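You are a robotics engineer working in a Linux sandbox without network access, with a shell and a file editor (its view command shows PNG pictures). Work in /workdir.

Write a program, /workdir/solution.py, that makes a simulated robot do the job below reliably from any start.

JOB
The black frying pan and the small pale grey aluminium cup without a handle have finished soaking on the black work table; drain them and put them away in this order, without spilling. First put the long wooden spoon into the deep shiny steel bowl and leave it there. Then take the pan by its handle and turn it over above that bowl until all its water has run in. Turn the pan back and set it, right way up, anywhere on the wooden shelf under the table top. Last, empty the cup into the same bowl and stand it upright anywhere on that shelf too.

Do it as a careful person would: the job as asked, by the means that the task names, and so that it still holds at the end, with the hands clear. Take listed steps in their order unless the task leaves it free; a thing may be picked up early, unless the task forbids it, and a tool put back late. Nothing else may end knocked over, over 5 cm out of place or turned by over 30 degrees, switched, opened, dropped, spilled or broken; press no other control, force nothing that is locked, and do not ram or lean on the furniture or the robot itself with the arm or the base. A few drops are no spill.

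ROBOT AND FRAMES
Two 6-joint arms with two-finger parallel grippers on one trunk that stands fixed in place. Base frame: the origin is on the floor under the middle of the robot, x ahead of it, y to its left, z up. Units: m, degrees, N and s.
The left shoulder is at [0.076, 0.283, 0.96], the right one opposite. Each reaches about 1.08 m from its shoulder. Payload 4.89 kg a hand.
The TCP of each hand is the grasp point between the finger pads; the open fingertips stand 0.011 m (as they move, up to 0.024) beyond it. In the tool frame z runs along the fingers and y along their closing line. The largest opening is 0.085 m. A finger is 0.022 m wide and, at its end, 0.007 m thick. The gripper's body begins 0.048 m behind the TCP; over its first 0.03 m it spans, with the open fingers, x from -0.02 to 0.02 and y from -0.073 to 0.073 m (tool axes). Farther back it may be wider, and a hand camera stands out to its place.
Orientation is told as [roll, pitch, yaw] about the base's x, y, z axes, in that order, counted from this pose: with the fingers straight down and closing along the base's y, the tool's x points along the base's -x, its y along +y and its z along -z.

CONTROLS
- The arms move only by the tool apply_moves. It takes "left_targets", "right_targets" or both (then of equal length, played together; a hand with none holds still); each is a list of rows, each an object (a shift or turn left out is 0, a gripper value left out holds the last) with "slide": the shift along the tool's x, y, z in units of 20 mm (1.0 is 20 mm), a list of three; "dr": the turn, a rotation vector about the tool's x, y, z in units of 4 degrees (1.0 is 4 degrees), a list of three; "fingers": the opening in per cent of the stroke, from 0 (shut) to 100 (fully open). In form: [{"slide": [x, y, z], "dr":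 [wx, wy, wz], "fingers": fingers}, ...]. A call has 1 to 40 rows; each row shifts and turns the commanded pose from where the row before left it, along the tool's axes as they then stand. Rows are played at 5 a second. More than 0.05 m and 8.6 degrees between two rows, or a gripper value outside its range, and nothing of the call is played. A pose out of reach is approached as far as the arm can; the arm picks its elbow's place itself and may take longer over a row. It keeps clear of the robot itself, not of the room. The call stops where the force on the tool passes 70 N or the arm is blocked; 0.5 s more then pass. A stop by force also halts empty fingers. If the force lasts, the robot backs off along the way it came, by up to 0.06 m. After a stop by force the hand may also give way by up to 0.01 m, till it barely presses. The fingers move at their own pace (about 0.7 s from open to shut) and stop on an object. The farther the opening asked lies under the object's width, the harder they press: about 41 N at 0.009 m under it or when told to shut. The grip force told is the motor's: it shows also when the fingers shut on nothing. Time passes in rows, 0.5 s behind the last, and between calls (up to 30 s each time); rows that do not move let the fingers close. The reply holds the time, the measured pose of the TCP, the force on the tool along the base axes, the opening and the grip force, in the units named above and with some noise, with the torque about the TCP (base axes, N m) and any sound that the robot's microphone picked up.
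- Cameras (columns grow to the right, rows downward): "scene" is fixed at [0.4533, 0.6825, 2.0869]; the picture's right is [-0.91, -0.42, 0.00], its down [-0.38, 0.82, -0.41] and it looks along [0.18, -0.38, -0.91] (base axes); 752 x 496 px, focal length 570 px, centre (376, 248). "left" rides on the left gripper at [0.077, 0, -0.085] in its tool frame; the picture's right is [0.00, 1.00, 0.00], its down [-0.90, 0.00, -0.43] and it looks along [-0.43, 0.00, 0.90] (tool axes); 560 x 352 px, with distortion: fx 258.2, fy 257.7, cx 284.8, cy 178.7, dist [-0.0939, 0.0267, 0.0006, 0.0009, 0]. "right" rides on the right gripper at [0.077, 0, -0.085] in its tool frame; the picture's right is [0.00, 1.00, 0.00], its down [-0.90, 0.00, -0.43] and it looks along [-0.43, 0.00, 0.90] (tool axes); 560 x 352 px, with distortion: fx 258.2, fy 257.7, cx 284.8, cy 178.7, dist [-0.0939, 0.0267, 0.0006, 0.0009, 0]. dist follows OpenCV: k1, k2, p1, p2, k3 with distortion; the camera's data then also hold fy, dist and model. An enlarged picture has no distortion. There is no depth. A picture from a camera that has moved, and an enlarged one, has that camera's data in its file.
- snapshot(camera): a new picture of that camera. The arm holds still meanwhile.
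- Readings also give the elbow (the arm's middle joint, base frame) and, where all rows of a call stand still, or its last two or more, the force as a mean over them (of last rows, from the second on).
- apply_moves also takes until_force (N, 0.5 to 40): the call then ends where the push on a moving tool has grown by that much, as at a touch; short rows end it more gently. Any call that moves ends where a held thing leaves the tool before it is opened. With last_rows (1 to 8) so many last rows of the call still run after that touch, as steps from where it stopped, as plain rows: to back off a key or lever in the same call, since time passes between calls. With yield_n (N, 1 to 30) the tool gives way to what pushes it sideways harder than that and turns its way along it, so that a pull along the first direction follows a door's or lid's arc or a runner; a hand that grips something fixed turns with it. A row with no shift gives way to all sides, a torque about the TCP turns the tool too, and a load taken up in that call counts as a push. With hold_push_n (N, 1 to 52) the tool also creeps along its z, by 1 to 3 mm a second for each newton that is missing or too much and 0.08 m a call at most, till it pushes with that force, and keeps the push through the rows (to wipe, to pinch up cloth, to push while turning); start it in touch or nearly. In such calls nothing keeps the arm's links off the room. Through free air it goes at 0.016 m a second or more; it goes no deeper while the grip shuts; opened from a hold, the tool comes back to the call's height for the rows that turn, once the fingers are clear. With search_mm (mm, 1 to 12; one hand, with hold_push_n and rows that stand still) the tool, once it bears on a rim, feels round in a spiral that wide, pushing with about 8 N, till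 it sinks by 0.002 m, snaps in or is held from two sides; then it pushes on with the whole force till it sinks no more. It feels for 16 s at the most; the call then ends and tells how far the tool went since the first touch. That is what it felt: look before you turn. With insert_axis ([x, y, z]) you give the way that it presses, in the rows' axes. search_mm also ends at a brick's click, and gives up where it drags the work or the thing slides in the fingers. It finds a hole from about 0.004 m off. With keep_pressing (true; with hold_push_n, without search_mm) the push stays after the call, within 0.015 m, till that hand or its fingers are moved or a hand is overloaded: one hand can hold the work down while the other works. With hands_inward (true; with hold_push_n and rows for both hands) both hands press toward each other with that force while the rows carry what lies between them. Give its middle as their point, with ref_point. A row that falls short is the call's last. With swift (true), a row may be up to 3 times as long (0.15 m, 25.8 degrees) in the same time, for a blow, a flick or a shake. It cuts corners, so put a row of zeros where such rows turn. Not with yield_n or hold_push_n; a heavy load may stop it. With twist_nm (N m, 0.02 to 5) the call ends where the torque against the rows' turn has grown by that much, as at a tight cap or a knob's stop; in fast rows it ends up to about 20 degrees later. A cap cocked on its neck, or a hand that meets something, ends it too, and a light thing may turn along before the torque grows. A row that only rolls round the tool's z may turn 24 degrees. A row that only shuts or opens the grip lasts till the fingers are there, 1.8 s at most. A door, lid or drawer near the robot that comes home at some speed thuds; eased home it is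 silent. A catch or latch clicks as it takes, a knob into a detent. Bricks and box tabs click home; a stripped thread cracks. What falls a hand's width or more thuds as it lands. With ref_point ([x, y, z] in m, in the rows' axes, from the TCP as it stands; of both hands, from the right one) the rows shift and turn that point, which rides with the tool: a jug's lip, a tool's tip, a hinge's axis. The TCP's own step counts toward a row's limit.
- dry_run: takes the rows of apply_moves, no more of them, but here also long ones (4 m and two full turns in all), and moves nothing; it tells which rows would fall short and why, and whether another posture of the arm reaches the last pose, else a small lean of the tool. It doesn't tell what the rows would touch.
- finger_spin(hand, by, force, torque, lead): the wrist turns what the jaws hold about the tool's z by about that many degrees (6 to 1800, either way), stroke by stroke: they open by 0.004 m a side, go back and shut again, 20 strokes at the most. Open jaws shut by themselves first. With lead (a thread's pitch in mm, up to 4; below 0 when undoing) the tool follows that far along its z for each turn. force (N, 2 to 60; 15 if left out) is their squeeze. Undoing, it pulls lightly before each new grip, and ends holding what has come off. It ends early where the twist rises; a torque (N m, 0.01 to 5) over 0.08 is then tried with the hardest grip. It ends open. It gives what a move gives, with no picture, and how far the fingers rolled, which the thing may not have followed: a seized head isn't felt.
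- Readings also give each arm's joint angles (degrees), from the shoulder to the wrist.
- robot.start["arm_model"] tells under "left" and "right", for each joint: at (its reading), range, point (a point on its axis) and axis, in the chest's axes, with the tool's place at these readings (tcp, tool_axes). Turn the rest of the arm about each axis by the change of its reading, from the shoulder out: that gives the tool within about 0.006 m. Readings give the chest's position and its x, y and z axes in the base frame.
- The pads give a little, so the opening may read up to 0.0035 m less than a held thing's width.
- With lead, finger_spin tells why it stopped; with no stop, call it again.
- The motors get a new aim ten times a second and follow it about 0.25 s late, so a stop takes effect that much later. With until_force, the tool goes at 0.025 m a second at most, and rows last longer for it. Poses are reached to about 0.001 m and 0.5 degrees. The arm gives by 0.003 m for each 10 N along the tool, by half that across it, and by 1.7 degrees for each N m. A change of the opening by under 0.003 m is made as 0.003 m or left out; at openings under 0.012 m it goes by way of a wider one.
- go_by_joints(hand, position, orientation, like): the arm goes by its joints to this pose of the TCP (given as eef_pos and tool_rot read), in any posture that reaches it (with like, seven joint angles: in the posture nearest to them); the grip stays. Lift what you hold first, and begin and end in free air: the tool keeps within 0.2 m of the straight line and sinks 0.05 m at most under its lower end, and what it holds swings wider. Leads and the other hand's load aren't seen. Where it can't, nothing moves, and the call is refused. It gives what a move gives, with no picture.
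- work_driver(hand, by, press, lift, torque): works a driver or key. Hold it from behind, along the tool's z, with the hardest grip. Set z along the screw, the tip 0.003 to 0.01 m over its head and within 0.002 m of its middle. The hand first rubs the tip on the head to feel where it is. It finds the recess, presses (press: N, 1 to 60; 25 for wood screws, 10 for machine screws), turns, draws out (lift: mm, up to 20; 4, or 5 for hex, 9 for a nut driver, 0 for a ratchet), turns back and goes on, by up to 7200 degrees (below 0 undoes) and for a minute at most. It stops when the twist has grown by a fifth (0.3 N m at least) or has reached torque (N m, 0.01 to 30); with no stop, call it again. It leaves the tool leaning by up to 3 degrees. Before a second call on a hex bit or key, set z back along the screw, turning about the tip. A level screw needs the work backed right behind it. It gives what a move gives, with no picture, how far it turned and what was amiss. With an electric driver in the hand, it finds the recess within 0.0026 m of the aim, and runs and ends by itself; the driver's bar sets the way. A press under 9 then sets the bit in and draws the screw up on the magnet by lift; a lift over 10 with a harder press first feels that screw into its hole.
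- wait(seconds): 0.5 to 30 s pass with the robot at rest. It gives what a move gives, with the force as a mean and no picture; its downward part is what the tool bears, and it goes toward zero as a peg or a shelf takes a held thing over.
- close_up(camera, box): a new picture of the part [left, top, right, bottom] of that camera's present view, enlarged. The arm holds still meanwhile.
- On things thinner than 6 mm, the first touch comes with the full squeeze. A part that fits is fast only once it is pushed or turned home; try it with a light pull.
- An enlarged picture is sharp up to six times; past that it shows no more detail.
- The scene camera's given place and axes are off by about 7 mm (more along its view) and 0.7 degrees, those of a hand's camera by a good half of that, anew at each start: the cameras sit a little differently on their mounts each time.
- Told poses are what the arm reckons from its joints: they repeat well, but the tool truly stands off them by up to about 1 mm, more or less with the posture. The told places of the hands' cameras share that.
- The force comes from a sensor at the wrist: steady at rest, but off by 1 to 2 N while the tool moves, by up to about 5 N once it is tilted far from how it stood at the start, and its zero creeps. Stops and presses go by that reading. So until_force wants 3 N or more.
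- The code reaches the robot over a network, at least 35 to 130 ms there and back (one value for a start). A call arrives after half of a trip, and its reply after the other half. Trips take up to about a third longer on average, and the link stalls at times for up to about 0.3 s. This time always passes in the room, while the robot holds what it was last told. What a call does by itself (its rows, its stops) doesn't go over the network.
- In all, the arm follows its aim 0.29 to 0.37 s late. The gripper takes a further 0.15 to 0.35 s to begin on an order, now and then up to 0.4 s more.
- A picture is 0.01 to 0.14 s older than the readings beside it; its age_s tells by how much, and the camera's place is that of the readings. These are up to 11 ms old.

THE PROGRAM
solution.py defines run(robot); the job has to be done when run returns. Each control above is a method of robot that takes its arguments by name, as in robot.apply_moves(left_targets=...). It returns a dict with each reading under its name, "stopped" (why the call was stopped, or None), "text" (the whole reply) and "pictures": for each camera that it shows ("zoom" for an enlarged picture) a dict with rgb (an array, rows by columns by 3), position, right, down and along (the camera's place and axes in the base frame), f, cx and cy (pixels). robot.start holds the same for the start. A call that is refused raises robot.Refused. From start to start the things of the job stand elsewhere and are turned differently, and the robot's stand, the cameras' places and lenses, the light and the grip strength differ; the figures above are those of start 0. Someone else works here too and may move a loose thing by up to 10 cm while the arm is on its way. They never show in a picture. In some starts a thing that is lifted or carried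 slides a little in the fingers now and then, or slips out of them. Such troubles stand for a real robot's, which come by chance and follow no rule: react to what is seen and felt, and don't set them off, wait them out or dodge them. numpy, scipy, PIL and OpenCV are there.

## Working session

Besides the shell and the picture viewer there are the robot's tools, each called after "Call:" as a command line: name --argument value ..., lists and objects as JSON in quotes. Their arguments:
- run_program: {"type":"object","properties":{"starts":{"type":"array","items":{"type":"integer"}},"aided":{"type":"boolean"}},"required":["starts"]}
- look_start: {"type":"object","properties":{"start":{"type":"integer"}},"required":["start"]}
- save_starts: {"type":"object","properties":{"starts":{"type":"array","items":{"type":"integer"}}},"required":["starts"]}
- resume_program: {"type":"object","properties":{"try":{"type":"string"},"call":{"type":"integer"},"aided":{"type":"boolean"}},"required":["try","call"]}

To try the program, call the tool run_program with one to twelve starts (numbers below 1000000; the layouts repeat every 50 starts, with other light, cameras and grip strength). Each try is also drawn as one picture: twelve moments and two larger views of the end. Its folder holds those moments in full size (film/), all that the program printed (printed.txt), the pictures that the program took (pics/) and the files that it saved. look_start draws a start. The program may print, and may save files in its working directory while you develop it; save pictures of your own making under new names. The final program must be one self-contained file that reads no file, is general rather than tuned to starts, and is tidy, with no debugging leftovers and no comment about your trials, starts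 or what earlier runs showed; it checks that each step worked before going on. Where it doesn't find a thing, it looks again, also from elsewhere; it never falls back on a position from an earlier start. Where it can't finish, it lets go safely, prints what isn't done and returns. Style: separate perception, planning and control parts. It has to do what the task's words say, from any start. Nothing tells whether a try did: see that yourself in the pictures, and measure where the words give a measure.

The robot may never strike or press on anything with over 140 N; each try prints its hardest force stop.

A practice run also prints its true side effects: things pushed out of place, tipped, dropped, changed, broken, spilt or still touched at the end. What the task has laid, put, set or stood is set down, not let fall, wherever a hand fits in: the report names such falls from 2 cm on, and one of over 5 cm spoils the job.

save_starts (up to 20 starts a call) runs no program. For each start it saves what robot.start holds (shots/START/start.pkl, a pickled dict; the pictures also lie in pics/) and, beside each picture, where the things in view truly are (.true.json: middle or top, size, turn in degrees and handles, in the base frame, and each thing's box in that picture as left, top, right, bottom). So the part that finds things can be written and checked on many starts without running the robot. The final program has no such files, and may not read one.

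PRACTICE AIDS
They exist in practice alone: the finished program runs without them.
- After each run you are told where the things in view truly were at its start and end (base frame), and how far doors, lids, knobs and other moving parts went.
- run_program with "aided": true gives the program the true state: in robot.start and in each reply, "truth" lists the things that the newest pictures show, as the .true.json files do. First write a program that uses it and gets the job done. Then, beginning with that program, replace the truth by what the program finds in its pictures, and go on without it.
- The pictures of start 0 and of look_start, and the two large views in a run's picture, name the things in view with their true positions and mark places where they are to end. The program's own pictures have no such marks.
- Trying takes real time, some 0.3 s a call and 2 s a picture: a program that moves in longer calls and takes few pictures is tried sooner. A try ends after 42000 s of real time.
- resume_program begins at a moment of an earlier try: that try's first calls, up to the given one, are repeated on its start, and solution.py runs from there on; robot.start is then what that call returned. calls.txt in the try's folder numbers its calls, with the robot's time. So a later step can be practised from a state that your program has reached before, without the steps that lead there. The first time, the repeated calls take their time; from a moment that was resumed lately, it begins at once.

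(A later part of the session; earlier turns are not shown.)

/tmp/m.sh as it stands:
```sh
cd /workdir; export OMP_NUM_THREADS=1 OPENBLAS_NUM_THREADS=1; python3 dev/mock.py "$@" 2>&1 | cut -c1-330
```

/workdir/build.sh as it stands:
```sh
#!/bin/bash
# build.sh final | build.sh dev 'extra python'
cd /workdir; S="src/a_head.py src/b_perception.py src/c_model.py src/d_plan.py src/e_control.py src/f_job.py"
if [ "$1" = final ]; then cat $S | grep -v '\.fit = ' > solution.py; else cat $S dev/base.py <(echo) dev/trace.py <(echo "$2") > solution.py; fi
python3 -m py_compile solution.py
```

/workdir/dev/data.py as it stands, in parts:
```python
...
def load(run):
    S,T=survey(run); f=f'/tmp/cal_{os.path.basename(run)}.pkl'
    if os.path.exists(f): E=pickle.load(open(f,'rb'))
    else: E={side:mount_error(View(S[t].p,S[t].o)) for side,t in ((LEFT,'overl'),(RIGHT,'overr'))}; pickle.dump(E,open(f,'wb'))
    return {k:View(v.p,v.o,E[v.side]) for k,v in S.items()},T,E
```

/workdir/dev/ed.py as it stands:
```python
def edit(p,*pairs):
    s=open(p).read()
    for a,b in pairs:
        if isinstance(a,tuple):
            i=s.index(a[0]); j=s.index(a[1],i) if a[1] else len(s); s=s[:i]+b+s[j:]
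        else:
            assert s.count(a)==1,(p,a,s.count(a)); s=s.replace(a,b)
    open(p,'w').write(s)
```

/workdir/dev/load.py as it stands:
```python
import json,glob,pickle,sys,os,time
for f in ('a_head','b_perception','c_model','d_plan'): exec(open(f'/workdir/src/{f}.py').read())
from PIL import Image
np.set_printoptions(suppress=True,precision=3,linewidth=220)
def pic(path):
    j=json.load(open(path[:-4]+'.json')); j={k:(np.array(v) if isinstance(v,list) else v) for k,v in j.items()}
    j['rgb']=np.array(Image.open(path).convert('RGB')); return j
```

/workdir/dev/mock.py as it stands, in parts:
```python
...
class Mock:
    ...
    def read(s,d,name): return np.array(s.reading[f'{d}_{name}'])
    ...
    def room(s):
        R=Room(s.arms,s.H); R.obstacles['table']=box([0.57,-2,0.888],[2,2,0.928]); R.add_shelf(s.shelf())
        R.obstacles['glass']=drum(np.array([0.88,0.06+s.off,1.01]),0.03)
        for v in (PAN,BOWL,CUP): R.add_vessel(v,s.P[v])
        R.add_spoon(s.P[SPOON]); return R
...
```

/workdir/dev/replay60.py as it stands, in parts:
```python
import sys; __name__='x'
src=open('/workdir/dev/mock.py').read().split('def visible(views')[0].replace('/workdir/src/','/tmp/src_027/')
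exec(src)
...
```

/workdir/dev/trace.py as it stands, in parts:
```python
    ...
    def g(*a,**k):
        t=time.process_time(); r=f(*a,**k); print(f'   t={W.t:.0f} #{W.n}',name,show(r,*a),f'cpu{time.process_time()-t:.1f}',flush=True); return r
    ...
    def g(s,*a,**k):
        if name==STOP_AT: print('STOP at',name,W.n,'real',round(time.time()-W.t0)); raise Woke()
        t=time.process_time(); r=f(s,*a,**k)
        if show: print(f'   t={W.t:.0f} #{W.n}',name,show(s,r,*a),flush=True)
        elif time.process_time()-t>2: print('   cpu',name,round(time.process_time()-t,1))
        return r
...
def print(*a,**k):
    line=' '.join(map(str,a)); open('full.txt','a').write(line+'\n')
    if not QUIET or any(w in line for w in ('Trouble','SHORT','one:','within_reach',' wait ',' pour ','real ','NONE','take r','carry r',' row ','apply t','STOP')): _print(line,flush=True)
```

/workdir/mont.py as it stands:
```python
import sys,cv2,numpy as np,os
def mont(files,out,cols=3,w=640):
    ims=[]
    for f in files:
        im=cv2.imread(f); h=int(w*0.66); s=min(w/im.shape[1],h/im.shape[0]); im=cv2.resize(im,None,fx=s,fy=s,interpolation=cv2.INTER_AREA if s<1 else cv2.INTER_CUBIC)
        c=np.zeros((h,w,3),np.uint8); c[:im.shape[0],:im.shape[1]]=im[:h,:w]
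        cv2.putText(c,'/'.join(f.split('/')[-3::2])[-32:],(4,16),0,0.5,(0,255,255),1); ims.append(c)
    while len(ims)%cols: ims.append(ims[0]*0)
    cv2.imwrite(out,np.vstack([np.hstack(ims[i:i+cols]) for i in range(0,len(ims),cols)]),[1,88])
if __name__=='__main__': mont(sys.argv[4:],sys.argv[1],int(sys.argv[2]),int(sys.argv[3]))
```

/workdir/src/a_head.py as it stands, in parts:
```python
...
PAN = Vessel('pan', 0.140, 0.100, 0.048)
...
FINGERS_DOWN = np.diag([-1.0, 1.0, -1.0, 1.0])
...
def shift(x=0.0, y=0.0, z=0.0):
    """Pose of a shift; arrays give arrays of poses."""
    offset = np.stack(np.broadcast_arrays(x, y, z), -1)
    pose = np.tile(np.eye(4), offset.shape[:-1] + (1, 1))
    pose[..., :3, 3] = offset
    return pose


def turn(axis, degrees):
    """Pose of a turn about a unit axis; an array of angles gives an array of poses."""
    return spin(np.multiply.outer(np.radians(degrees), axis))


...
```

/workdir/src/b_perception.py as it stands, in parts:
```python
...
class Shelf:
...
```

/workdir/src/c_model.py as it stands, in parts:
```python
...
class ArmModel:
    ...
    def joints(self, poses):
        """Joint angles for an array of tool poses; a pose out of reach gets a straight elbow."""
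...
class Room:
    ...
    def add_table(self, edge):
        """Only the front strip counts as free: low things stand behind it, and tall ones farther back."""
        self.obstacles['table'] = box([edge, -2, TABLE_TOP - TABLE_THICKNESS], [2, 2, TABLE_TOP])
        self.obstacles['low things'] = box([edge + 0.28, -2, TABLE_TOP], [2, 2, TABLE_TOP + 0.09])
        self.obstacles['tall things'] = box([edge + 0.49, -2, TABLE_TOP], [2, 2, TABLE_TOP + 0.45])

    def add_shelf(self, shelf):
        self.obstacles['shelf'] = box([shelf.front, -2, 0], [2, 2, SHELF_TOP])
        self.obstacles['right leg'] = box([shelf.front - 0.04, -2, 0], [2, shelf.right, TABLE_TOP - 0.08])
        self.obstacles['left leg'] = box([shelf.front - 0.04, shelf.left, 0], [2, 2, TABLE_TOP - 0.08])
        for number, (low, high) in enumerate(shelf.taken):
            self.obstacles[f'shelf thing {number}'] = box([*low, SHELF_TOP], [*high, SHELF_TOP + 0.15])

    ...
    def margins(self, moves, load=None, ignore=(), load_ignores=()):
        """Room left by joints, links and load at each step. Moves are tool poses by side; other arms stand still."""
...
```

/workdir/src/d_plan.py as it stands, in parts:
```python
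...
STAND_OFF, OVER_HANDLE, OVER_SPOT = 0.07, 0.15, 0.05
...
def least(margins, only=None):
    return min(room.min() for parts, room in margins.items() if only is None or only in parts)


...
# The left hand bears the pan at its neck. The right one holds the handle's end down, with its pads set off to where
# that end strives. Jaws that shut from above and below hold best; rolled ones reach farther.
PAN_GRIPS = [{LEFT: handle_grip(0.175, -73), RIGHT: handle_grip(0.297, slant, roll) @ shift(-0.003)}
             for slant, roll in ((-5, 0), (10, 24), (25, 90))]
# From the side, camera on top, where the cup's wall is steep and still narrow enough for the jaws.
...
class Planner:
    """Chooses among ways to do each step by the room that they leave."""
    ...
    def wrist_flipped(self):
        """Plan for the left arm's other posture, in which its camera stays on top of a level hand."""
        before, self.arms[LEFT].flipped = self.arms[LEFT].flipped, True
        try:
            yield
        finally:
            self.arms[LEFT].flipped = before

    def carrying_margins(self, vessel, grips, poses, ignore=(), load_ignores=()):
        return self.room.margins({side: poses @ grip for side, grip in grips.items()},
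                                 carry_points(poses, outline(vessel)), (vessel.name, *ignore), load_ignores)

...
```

Call:
run_program --starts '[79,5,16,71,53]' --aided true

```text
start 79: the program ran to its end; ended at 159 s after 73 calls; force stops 0; side effects: frying pan is still touched; picture: runs/046_start79/film.png
truly, at the start (base frame, m): wooden spoon middle [0.731, 0.5, 0.984], turned -90.0 degrees; deep steel bowl middle [0.656, 0.235, 0.978], turned -1.0 degrees; frying pan middle [0.818, 0.5, 0.971], turned 0.0 degrees; aluminium cup middle [0.742, 0.073, 0.968], turned 21.0 degrees
truly, at the end (base frame, m): wooden spoon middle [0.678, 0.3, 1.035], turned -110.0 degrees; deep steel bowl middle [0.655, 0.232, 0.978], turned 0.0 degrees; frying pan middle [0.698, 0.036, 1.1], turned -113.0 degrees; aluminium cup middle [0.742, 0.073, 0.968], turned 21.0 degrees; tea glass middle [0.88, 0.06, 0.969], turned -90.0 degrees; pomegranate half middle [0.95, -0.026, 0.947], turned -90.0 degrees; pomegranate half middle [0.95, -0.094, 0.947], turned -90.0 degrees; pomegranate plate middle [0.95, -0.06, 0.939], turned -90.0 degrees; side plate middle [0.92, -0.255, 0.937], turned -90.0 degrees
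truly, parts that move: cherry stoner plunger slides from 0 (shut) to 22 (open) mm: -0 at the start, -0 to -0 on the way, -0 at the end; nutcracker lever turns from 0 (shut) to 80 (open) degrees: 0 at the start, 0 to 0 on the way, 0 at the end
   t=17 #11 fit_spoon fit0.05 NONE cpu0.2
  #25 apply t=45.0 real=5/3.3 | l F[-0.6, 1.4, -0.5] T[-0.17, -0.1, -0.06] o10.6 stopped in row 12 (left hand): the force on the tool changed by as muc
   t=130 #60 take r F[2.4, 0.2, -0.5] o21.3 g25 | l F[-3.4, 0.7, -1.5] o19.8 g25 | in hand [[1, -1, 0], [1, 1, 0]] tilt0 foot0.928
   t=135 #62 carry r F[2.8, 1.7, 3.1] o21.7 g25 | l F[-3.2, 0.5, -14.7] o19.8 g25 | in hand [[0, -1, -2], [0, 1, 2]] tilt1 foot0.95
   t=138 #64 carry r F[2.7, 1.1, 3.5] o21.7 g25 | l F[-3.0, 0.8, -15.3] o19.8 g25 | in hand [[1, -1, 0], [1, 1, 1]] tilt0 foot0.961
   t=153 #68 carry r F[2.2, 2.2, 3.2] o21.3 g25 | l F[-2.5, -0.4, -14.9] o19.4 g25 | in hand [[-3, -2, 0], [-2, 0, 1]] tilt0 foot1.186
   t=158 #71 carry r F[3.4, 3.1, 4.2] o21.3 g25 | l F[-3.5, -0.8, -15.1] o19.4 g25 | in hand [[-1, -4, 0], [0, 1, 0]] tilt0 foot1.056
STOP at pour 73 real 450
real 450 sim 158

start 5: the program ran to its end; ended at 153 s after 65 calls; force stops 0; side effects: frying pan is still touched; picture: runs/046_start5/film.png
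truly, at the start (base frame, m): wooden spoon middle [0.731, 0.6, 0.984], turned -90.0 degrees; deep steel bowl middle [0.718, 0.218, 0.978], turned 104.0 degrees; frying pan middle [0.818, 0.6, 0.971], turned 0.0 degrees; aluminium cup middle [0.615, 0.044, 0.968], turned -175.0 degrees
truly, at the end (base frame, m): wooden spoon middle [0.756, 0.282, 1.031], turned -121.0 degrees; deep steel bowl middle [0.718, 0.218, 0.978], turned 105.0 degrees; frying pan middle [0.598, 0.424, 1.006], turned -117.0 degrees; work table shelf top [1.0, 0.69, 0.425], turned -90.0 degrees; aluminium cup middle [0.615, 0.044, 0.968], turned -175.0 degrees; tea glass middle [0.88, 0.16, 0.969], turned -90.0 degrees
truly, parts that move: cherry stoner plunger slides from 0 (shut) to 22 (open) mm: -0 at the start, -0 to -0 on the way, -0 at the end; press lever turns from 0 (shut) to 62 (open) degrees: 0 at the start, 0 to 0 on the way, 0 at the end; nutcracker lever turns from 0 (shut) to 80 (open) degrees: 0 at the start, 0 to 0 on the way, 0 at the end
   t=17 #11 fit_spoon fit0.14 NONE cpu0.2
  #25 apply t=48.9 real=7/3.1 | l F[-0.3, -0.1, -0.5] T[-0.02, 0.02, 0.04] o10.9 stopped in row 12 (left hand): the force on the tool changed by as muc
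   t=146 #61 take r F[-0.9, -2.8, -0.6] o24.8 g20 | l F[3.5, -1.7, 1.4] o19.5 g20 | in hand [[-1, -1, 0], [1, 1, 0]] tilt0 foot0.928
   t=150 #63 carry r F[0.2, -2.9, 6.2] o21.7 g20 | l F[3.3, -0.2, -15.8] o19.5 g20 | in hand [[1, -10, -5], [-1, 2, 3]] tilt13 foot0.919
  #65 apply t=152.8 real=78/3.0 | l F[1.9, 0.6, -15.1] T[-0.29, 0.15, -0.18] o19.5 
real 535 sim 153

start 16: the program ran to its end; ended at 166 s after 74 calls; force stops 0; side effects: frying pan is still touched; picture: runs/046_start16/film.png
truly, at the start (base frame, m): wooden spoon middle [0.731, 0.5, 0.984], turned -90.0 degrees; deep steel bowl middle [0.805, 0.246, 0.978], turned -87.0 degrees; frying pan middle [0.818, 0.5, 0.971], turned 0.0 degrees; aluminium cup middle [0.671, 0.026, 0.968], turned 154.0 degrees
truly, at the end (base frame, m): wooden spoon middle [0.862, 0.3, 1.031], turned -135.0 degrees; deep steel bowl middle [0.81, 0.247, 0.978], turned -90.0 degrees; frying pan middle [0.847, 0.042, 1.102], turned -116.0 degrees; aluminium cup middle [0.671, 0.026, 0.968], turned 154.0 degrees; tea glass middle [0.88, 0.06, 0.969], turned -90.0 degrees; pomegranate half middle [0.95, -0.026, 0.947], turned -90.0 degrees; pomegranate half middle [0.95, -0.094, 0.947], turned -90.0 degrees; pomegranate plate middle [0.95, -0.06, 0.939], turned -90.0 degrees; side plate middle [0.92, -0.255, 0.937], turned -90.0 degrees; pomegranate middle [1.161, -0.032, 0.972], turned 162.0 degrees; pomegranate press middle [1.108, 0.19, 1.031], turned -90.0 degrees
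truly, parts that move: cherry stoner plunger slides from 0 (shut) to 22 (open) mm: -0 at the start, -0 to -0 on the way, -0 at the end; press lever turns from 0 (shut) to 62 (open) degrees: 0 at the start, 0 to 0 on the way, 0 at the end; nutcracker lever turns from 0 (shut) to 80 (open) degrees: 0 at the start, 0 to 0 on the way, 0 at the end
   t=18 #11 fit_spoon fit0.06 NONE cpu0.2
  #25 apply t=46.1 real=6/3.2 | l F[0.1, 0.4, -0.8] T[-0.03, -0.04, 0.01] o10.9 stopped in row 12 (left hand): the force on the tool changed by as muc
   t=139 #61 take r F[1.8, 0.2, -2.8] o21.1 g26 | l F[-2.5, 4.0, -2.0] o19.5 g27 | in hand [[4, -2, 0], [4, -3, 1]] tilt0 foot0.928
   t=144 #63 carry r F[1.3, -0.7, 3.8] o21.8 g27 | l F[-1.0, 3.4, -17.4] o19.5 g27 | in hand [[4, -1, -2], [4, -2, 2]] tilt1 foot0.95
   t=147 #65 carry r F[1.8, 0.4, 4.2] o21.8 g27 | l F[-1.6, 3.3, -17.1] o19.5 g27 | in hand [[3, -2, 1], [5, -3, 1]] tilt0 foot0.963
   t=160 #69 carry r F[-1.3, -0.2, 4.5] o21.8 g27 | l F[0.8, 3.9, -17.1] o19.5 g27 | in hand [[5, -2, -1], [6, -4, -1]] tilt1 foot1.183
   t=166 #72 carry r F[1.1, -0.4, 6.2] o21.8 g27 | l F[-1.0, 3.6, -18.9] o19.5 g27 | in hand [[4, -2, 2], [4, -3, 2]] tilt2 foot1.055
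STOP at pour 74 real 475
real 475 sim 166

start 71: the program ran to its end; ended at 157 s after 75 calls; force stops 0; side effects: frying pan is still touched; picture: runs/046_start71/film.png
truly, at the start (base frame, m): wooden spoon middle [0.731, 0.5, 0.984], turned -90.0 degrees; deep steel bowl middle [0.672, 0.233, 0.978], turned -10.0 degrees; frying pan middle [0.818, 0.5, 0.971], turned 0.0 degrees; aluminium cup middle [0.629, -0.188, 0.968], turned -2.0 degrees
truly, at the end (base frame, m): wooden spoon middle [0.708, 0.295, 1.035], turned -120.0 degrees; deep steel bowl middle [0.671, 0.232, 0.978], turned -10.0 degrees; frying pan middle [0.637, 0.032, 1.1], turned -135.0 degrees; aluminium cup middle [0.629, -0.188, 0.968], turned -2.0 degrees; tea glass middle [0.88, 0.06, 0.969], turned -90.0 degrees; pomegranate half middle [0.95, -0.026, 0.947], turned -90.0 degrees; pomegranate half middle [0.95, -0.094, 0.947], turned -90.0 degrees; pomegranate plate middle [0.95, -0.06, 0.939], turned -90.0 degrees; side plate middle [0.92, -0.255, 0.937], turned -90.0 degrees
truly, parts that move: cherry stoner plunger slides from 0 (shut) to 22 (open) mm: -0 at the start, -0 to -0 on the way, -0 at the end; nutcracker lever turns from 0 (shut) to 80 (open) degrees: 0 at the start, 0 to 0 on the way, 0 at the end
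   t=16 #11 fit_spoon fit0.04 NONE cpu0.2
  #25 apply t=43.5 real=6/3.1 | l F[2.0, -0.5, 0.5] T[-0.05, 0.35, 0.09] o10.9 stopped in row 12 (left hand): the force on the tool changed by as muc
   t=48 #30 fit_spoon fit0.29 NONE cpu2.2
   t=53 #35 find_vessel cup ['hand'] d0.43 fit0.04 NONE  cpu0.1
   t=100 #52 find_vessel cup ['hand'] d0.43 fit0.06 NONE  cpu0.1
   t=130 #62 take r F[3.0, 1.0, -2.1] o21.3 g42 | l F[-1.1, -5.1, -0.7] o19.2 g41 | in hand [[-2, -4, 0], [-2, -2, 0]] tilt0 foot0.928
   t=134 #64 carry r F[2.9, 2.2, 2.3] o21.3 g41 | l F[-0.3, -4.9, -14.5] o19.2 g42 | in hand [[-3, -4, -1], [-2, -3, 2]] tilt1 foot0.95
   t=137 #66 carry r F[3.7, 3.4, 2.2] o21.6 g41 | l F[-1.3, -6.3, -8.4] o19.2 g42 | in hand [[-2, -4, -3], [-2, -2, -1]] tilt1 foot0.957
   t=152 #70 carry r F[1.8, 2.4, 5.5] o21.3 g42 | l F[-0.9, -4.1, -18.0] o19.2 g42 | in hand [[-1, -5, 2], [-1, -6, 2]] tilt0 foot1.188
   t=157 #73 carry r F[1.8, 2.0, 5.6] o21.3 g42 | l F[-0.2, -4.4, -17.8] o19.2 g41 | in hand [[-3, -3, 0], [-3, -3, 0]] tilt0 foot1.056
STOP at pour 75 real 453
real 453 sim 157

start 53: the program ran to its end; ended at 167 s after 74 calls; force stops 0; side effects: frying pan is still touched; picture: runs/046_start53/film.png
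truly, at the start (base frame, m): wooden spoon middle [0.731, 0.5, 0.984], turned -90.0 degrees; deep steel bowl middle [0.717, 0.196, 0.978], turned 155.0 degrees; frying pan middle [0.818, 0.5, 0.971], turned 0.0 degrees; aluminium cup middle [0.657, -0.13, 0.968], turned 71.0 degrees
truly, at the end (base frame, m): wooden spoon middle [0.764, 0.25, 1.034], turned -130.0 degrees; deep steel bowl middle [0.717, 0.195, 0.978], turned 156.0 degrees; frying pan middle [0.764, -0.001, 1.1], turned -115.0 degrees; aluminium cup middle [0.657, -0.13, 0.968], turned 71.0 degrees; tea glass middle [0.88, 0.06, 0.969], turned -90.0 degrees; pomegranate half middle [0.95, -0.094, 0.947], turned -90.0 degrees; pomegranate half middle [0.95, -0.026, 0.947], turned -90.0 degrees; pomegranate plate middle [0.95, -0.06, 0.939], turned -90.0 degrees; side plate middle [0.92, -0.255, 0.937], turned -90.0 degrees
truly, parts that move: cherry stoner plunger slides from 0 (shut) to 22 (open) mm: -0 at the start, -0 to -0 on the way, -0 at the end; press lever turns from 0 (shut) to 62 (open) degrees: 0 at the start, 0 to 0 on the way, 0 at the end; nutcracker lever turns from 0 (shut) to 80 (open) degrees: 0 at the start, 0 to 0 on the way, 0 at the end
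   t=17 #11 fit_spoon fit0.11 NONE cpu0.2
  #25 apply t=46.2 real=7/3.3 | l F[-0.3, -1.0, 0.0] T[0.09, 0.0, 0.02] o10.7 stopped in row 12 (left hand): the force on the tool changed by as muc
   t=51 #30 fit_spoon fit0.29 NONE cpu2.6
   t=140 #61 take r F[-2.9, 0.4, 0.8] o21.1 g34 | l F[-0.2, -0.2, 3.0] o19.6 g34 | in hand [[2, -3, 0], [2, -2, 1]] tilt0 foot0.928
   t=144 #63 carry r F[-2.2, 1.7, 7.1] o21.5 g34 | l F[1.2, -0.7, -12.2] o19.6 g34 | in hand [[3, -3, -1], [2, -1, 2]] tilt1 foot0.95
   t=148 #65 carry r F[-0.7, 3.7, 7.2] o21.5 g34 | l F[-1.2, -3.1, -12.3] o19.6 g34 | in hand [[1, -3, 1], [2, -2, 1]] tilt0 foot0.962
   t=161 #69 carry r F[-3.5, 4.4, 7.0] o21.5 g34 | l F[1.9, -3.8, -11.4] o19.6 g34 | in hand [[1, -2, 0], [2, -4, 1]] tilt1 foot1.183
   t=166 #72 carry r F[-2.8, 1.7, 8.6] o21.5 g34 | l F[1.1, -1.1, -12.4] o19.6 g34 | in hand [[0, -3, 0], [1, -1, 1]] tilt1 foot1.053
STOP at pour 74 real 487
real 487 sim 166
```

```bash
cd /workdir; grep -h "find_shelf\|choose_pan" runs/046_start*/full.txt | cut -c1-150 | uniq | head -20; python3 mont.py v/a.jpg 2 560 runs/046_start5/pics/008_left.png runs/046_start79/pics/008_left.png
```

```text
   t=14 #7 find_shelf 0.724 0.110 1.080 [[[0.84, 0.66], [2.0, 1.07]]] cpu0.0
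   t=18 #11 choose_pan_grips 0
   t=56 #35 choose_pan_grips 0
   t=109 #52 choose_pan_grips 0
   t=13 #7 find_shelf 0.719 0.210 1.175 [[[0.84, 0.73], [2.0, 1.16]]] cpu0.0
   t=17 #11 choose_pan_grips 1
   t=60 #35 choose_pan_grips 1
   t=115 #52 choose_pan_grips 1
   t=13 #7 find_shelf 0.726 0.105 1.075 [[[0.85, 0.65], [2.0, 1.06]]] cpu0.0
   t=17 #11 choose_pan_grips 0
   t=58 #35 choose_pan_grips 0
   t=109 #52 choose_pan_grips 0
   t=12 #7 find_shelf 0.712 0.098 1.063 [[[0.83, 0.64], [2.0, 1.04]]] cpu0.0
   t=16 #11 choose_pan_grips 0
   t=53 #36 choose_pan_grips 0
   t=100 #53 choose_pan_grips 0
   t=13 #7 find_shelf 0.721 0.115 1.070 [[[0.84, 0.66], [2.0, 1.06]]] cpu0.0
   t=17 #11 choose_pan_grips 0
   t=55 #35 choose_pan_grips 0
   t=101 #51 choose_pan_grips 0
```

View /workdir/v/a.jpg

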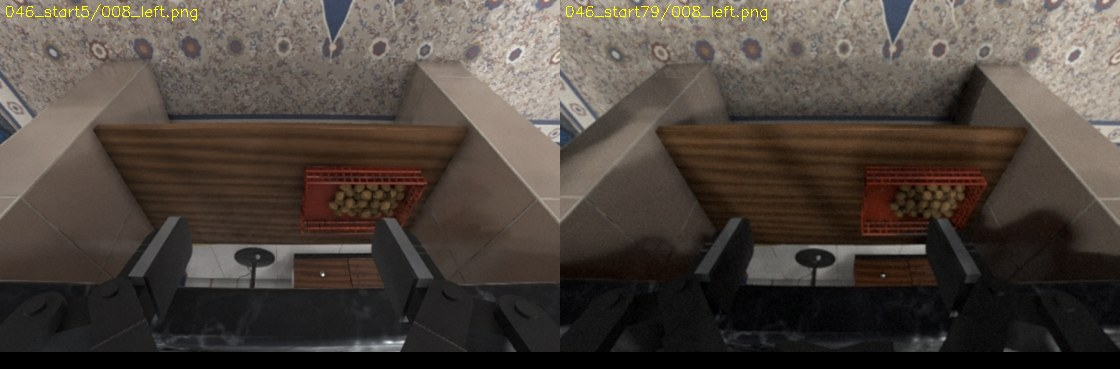

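```bash
cd /workdir; cat > dev/e16.py <<'E'
exec(open('/workdir/dev/load.py').read())
st=pickle.load(open('/workdir/shots/0/start.pkl','rb'))
H={LEFT:shift(0.45,0.33,1.28)@FINGERS_DOWN,RIGHT:shift(0.38,-0.04,1.28)@FINGERS_DOWN}
def key(m): k=min(m,key=lambda q:m[q].min()); return k[0][0]+k[1][:3]
for off in (0,0.1,0.2):
  for x in (0.825,0.845,0.88,0.92):
    P=Planner(st,H); P.edge=0.57; P.room.add_table(0.57); P.shelf=Shelf(0.72,0.11+off,1.08+off,[((0.84,0.65+off),(2,1.06+off))]); P.room.add_shelf(P.shelf)
    G=PAN_GRIPS[0]; R=[]
    with P.wrist_flipped():
        for y,ang in product(off+np.arange(0.26,0.36,0.005),range(204,250,2)):
            poses=np.array([shift(x,y,0.473)@turn(Z,ang),shift(x,y,0.513)@turn(Z,ang),shift(x-0.1,y,0.523)@turn(Z,ang)])
            m=P.carrying_margins(PAN,G,poses,(),('shelf',)); m2=P.room.margins({s:poses[:1]@g@shift(z=-STAND_OFF) for s,g in G.items()},ignore=('pan',))
            R.append((min(least(m),least(m2)),round(float(y),3),ang,{k[0][0]+k[1][:3]:(v*1000).round().astype(int).tolist() for k,v in m.items() if v.min()<0.02},{k[0][0]+k[1][:3]:round(v.min()*1000) for k,v in m2.items() if v.min()<0.02},P.arms[RIGHT].joints(poses@G[RIGHT])[0].round().tolist()))
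    q=max(R,key=lambda r:r[0]); print(off,x,f'S{q[0]*1000:.0f}',*q[1:])
print(P.arms[RIGHT].limits.tolist())
E
OMP_NUM_THREADS=1 python3 dev/e16.py
```

```text
0 0.825 S12 0.265 224 {'lrig': [12, 12, 15], 'rjoi': [12, 23, 17]} {'rjoi': 16} [26.0, 106.0, 68.0, 252.0, 77.0, 86.0]
0 0.845 S11 0.265 222 {'lshe': [14, 53, 120], 'lrig': [15, 15, 15], 'rjoi': [11, 23, 22]} {'rjoi': 17} [27.0, 106.0, 65.0, 250.0, 80.0, 87.0]
0 0.88 S9 0.26 214 {'lshe': [10, 44, 104], 'rjoi': [9, 21, 26], 'lrig': [10, 10, 10]} {'rjoi': 17} [33.0, 107.0, 59.0, 244.0, 94.0, 90.0]
0 0.92 S-8 0.26 204 {'ltab': [14, 15, 53], 'lshe': [-8, 30, 85], 'rjoi': [2, 16, 24], 'rsta': [-3, 28, 41], 'lrig': [11, 11, 11]} {'ltab': 16, 'lshe': 18, 'rjoi': 14} [40.0, 111.0, 44.0, 232.0, 111.0, 94.0]
0.1 0.825 S7 0.36 222 {'lrig': [10, 10, 10], 'rjoi': [7, 20, 26], 'rsta': [14, 43, 50]} {'ltab': 15, 'rjoi': 16} [37.0, 108.0, 54.0, 240.0, 90.0, 89.0]
0.1 0.845 S6 0.36 224 {'lshe': [13, 52, 116], 'lrig': [7, 7, 10], 'rjoi': [6, 19, 26], 'rsta': [20, 48, 52]} {'ltab': 18, 'rjoi': 16} [34.0, 109.0, 52.0, 239.0, 85.0, 88.0]
0.1 0.88 S1 0.375 222 {'ltab': [19, 40, 57], 'lshe': [6, 37, 93], 'rjoi': [1, 14, 24], 'rsta': [4, 35, 47], 'rrig': [2, 2, 102], 'lrig': [2, 2, 25]} {'ltab': 20, 'rjoi': 14} [35.0, 112.0, 42.0, 231.0, 88.0, 89.0]
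0.1 0.92 S-18 0.36 216 {'ltab': [13, 27, 60], 'lshe': [-11, 29, 75], 'rjoi': [-5, 10, 21], 'rsta': [-15, 20, 40], 'rrig': [-18, -18, 82], 'lrig': [-14, -14, 11]} {'ltab': 19, 'lshe': 16, 'rjoi': 11} [37.0, 115.0, 33.0, 225.0, 96.0, 90.0]
0.2 0.825 S-10 0.475 236 {'ltab': [18, 51, 45], 'lshe': [12, 51, 110], 'lrig': [-9, -9, 25], 'rjoi': [-7, 8, 21], 'rsta': [-10, 24, 43], 'rrig': [2, 2, 102]} {'ltab': 15, 'rjoi': 11} [34.0, 116.0, 30.0, 223.0, 73.0, 85.0]
0.2 0.845 S-15 0.46 232 {'ltab': [18, 51, 49], 'lshe': [11, 47, 102], 'lrig': [-15, -15, 11], 'rjoi': [-7, 8, 21], 'rsta': [-14, 21, 41], 'rrig': [-2, -2, 98]} {'ltab': 17, 'rjoi': 11} [35.0, 116.0, 30.0, 223.0, 78.0, 86.0]
0.2 0.88 S-36 0.46 230 {'ltab': [16, 48, 56], 'lshe': [-2, 31, 82], 'lrig': [-36, -36, 11], 'rjoi': [-18, 2, 18], 'rsta': [-32, 8, 35], 'rrig': [-28, -28, 72]} {'rjoi': 8} [35.0, 121.0, 17.0, 215.0, 80.0, 87.0]
0.2 0.92 S-52 0.535 232 {'ltab': [10, 40, 61], 'lshe': [-11, 29, 63], 'rjoi': [-27, -22, 0], 'rsta': [-50, -45, -10], 'rrig': [-52, -52, 23], 'lrig': [-24, -24, 32]} {'lshe': 11, 'rjoi': -17, 'rsta': -34, 'rrig': -30} [36.0, 125.0, 0.0, 203.0, 80.0, 87.0]
[[-170.0, 170.0], [-95.0, 112.0], [2.0, 164.0], [-66.0, 273.0], [-170.0, 170.0], [-175.0, 175.0]]
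```

```bash
cd /workdir; python3 - <<'E'
exec(open('dev/ed.py').read())
edit('src/d_plan.py',
("((-5, 0), (10, 24), (25, 90))","((-5, 0), (25, 90))"),
("Jaws that shut from above and below hold best; rolled ones reach farther.","Its jaws hold best from above and below, and reach farther from the sides."))
edit('dev/mock.py',("M.G==2","M.G==1"))
E
grep -h "carry l.*in hand\|find_vessel pan\|turn_pan" runs/046_start{5,16,79}/full.txt | cut -c1-150
```

```text
   t=3 #3 find_vessel pan ['hand', 'hand'] d0.54 fit0.33 [0.73  0.599 0.976] [0, -1, 0] h-0.0 p0.0 r0.0 cpu0.7
   t=60 #33 find_vessel pan ['hand'] d0.35 fit0.41 [0.73  0.601 0.976] [0, 1, 0] h-0.1 p0.0 r0.0 cpu0.1
   t=76 #38 find_vessel pan ['hand'] d0.32 fit0.34 [0.728 0.599 0.976] [-2, -1, 0] h0.2 p0.0 r0.0 cpu0.1
   t=107 #45 carry l F[-1.0, 1.4, 0.8] o24.5 g20 | in hand [[4, -3, 0], [4, 6, 0]] tilt0 foot0.928
   t=115 #50 find_vessel pan ['hand'] d0.37 fit0.43 [0.654 0.493 0.976] [1, 0, 0] h-0.5 p0.0 r0.0 cpu0.1
   t=115 #52 turn_pan done
   t=137 #57 find_vessel pan ['scene'] d1.13 fit0.38 [0.653 0.491 0.976] [0, -2, 0] h-0.7 p0.0 r0.0 cpu0.1
   t=3 #3 find_vessel pan ['hand', 'hand'] d0.54 fit0.28 [0.734 0.501 0.976] [4, 1, 0] h0.6 p0.0 r0.0 cpu0.5
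   t=56 #33 find_vessel pan ['hand'] d0.36 fit0.43 [0.729 0.499 0.976] [-1, -1, 0] h0.7 p0.0 r0.0 cpu0.1
   t=71 #38 find_vessel pan ['hand'] d0.33 fit0.37 [0.729 0.498 0.976] [-1, -2, 0] h1.3 p0.0 r0.0 cpu0.1
   t=102 #45 carry l F[0.3, 2.9, 0.4] o24.3 g27 | in hand [[5, -4, 0], [6, 6, 0]] tilt0 foot0.928
   t=109 #50 find_vessel pan ['hand'] d0.38 fit0.44 [0.659 0.476 0.976] [3, 3, 0] h0.4 p0.0 r0.0 cpu0.1
   t=109 #52 turn_pan done
   t=130 #57 find_vessel pan ['scene'] d1.16 fit0.49 [0.66  0.475 0.976] [4, 2, 0] h-0.1 p0.0 r0.0 cpu0.1
   t=2 #3 find_vessel pan ['hand', 'hand'] d0.55 fit0.22 [0.729 0.497 0.976] [-1, -3, 0] h1.2 p0.0 r0.0 cpu0.7
   t=55 #33 find_vessel pan ['hand'] d0.36 fit0.37 [0.729 0.501 0.976] [-1, 1, 0] h-0.1 p0.0 r0.0 cpu0.1
   t=69 #38 find_vessel pan ['hand'] d0.33 fit0.34 [0.728 0.499 0.976] [-2, -1, 0] h0.5 p0.0 r0.0 cpu0.1
   t=94 #44 carry l F[-1.0, 1.8, -0.5] o24.3 g25 | in hand [[2, -4, 0], [2, 3, 0]] tilt0 foot0.928
   t=101 #49 find_vessel pan ['hand'] d0.38 fit0.35 [0.658 0.656 0.976] [2, 0, 0] h-0.7 p0.0 r0.0 cpu0.1
   t=101 #51 turn_pan done
   t=122 #56 find_vessel pan ['scene'] d1.35 fit0.38 [0.658 0.655 0.976] [2, -1, 0] h-0.0 p0.0 r0.0 cpu0.1
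```

```bash
cd /workdir; ./build.sh dev "QUIET=True"; (nohup sh -c '/tmp/m.sh rq 100-160 > /tmp/mock_r.txt; /tmp/m.sh mq 200-280 > /tmp/mock_m.txt; /tmp/m.sh sq 300-340 > /tmp/mock_s.txt; /tmp/m.sh roq 400-430 > /tmp/mock_ro.txt' >/dev/null 2>&1 &)
```

```text
(no output)
```

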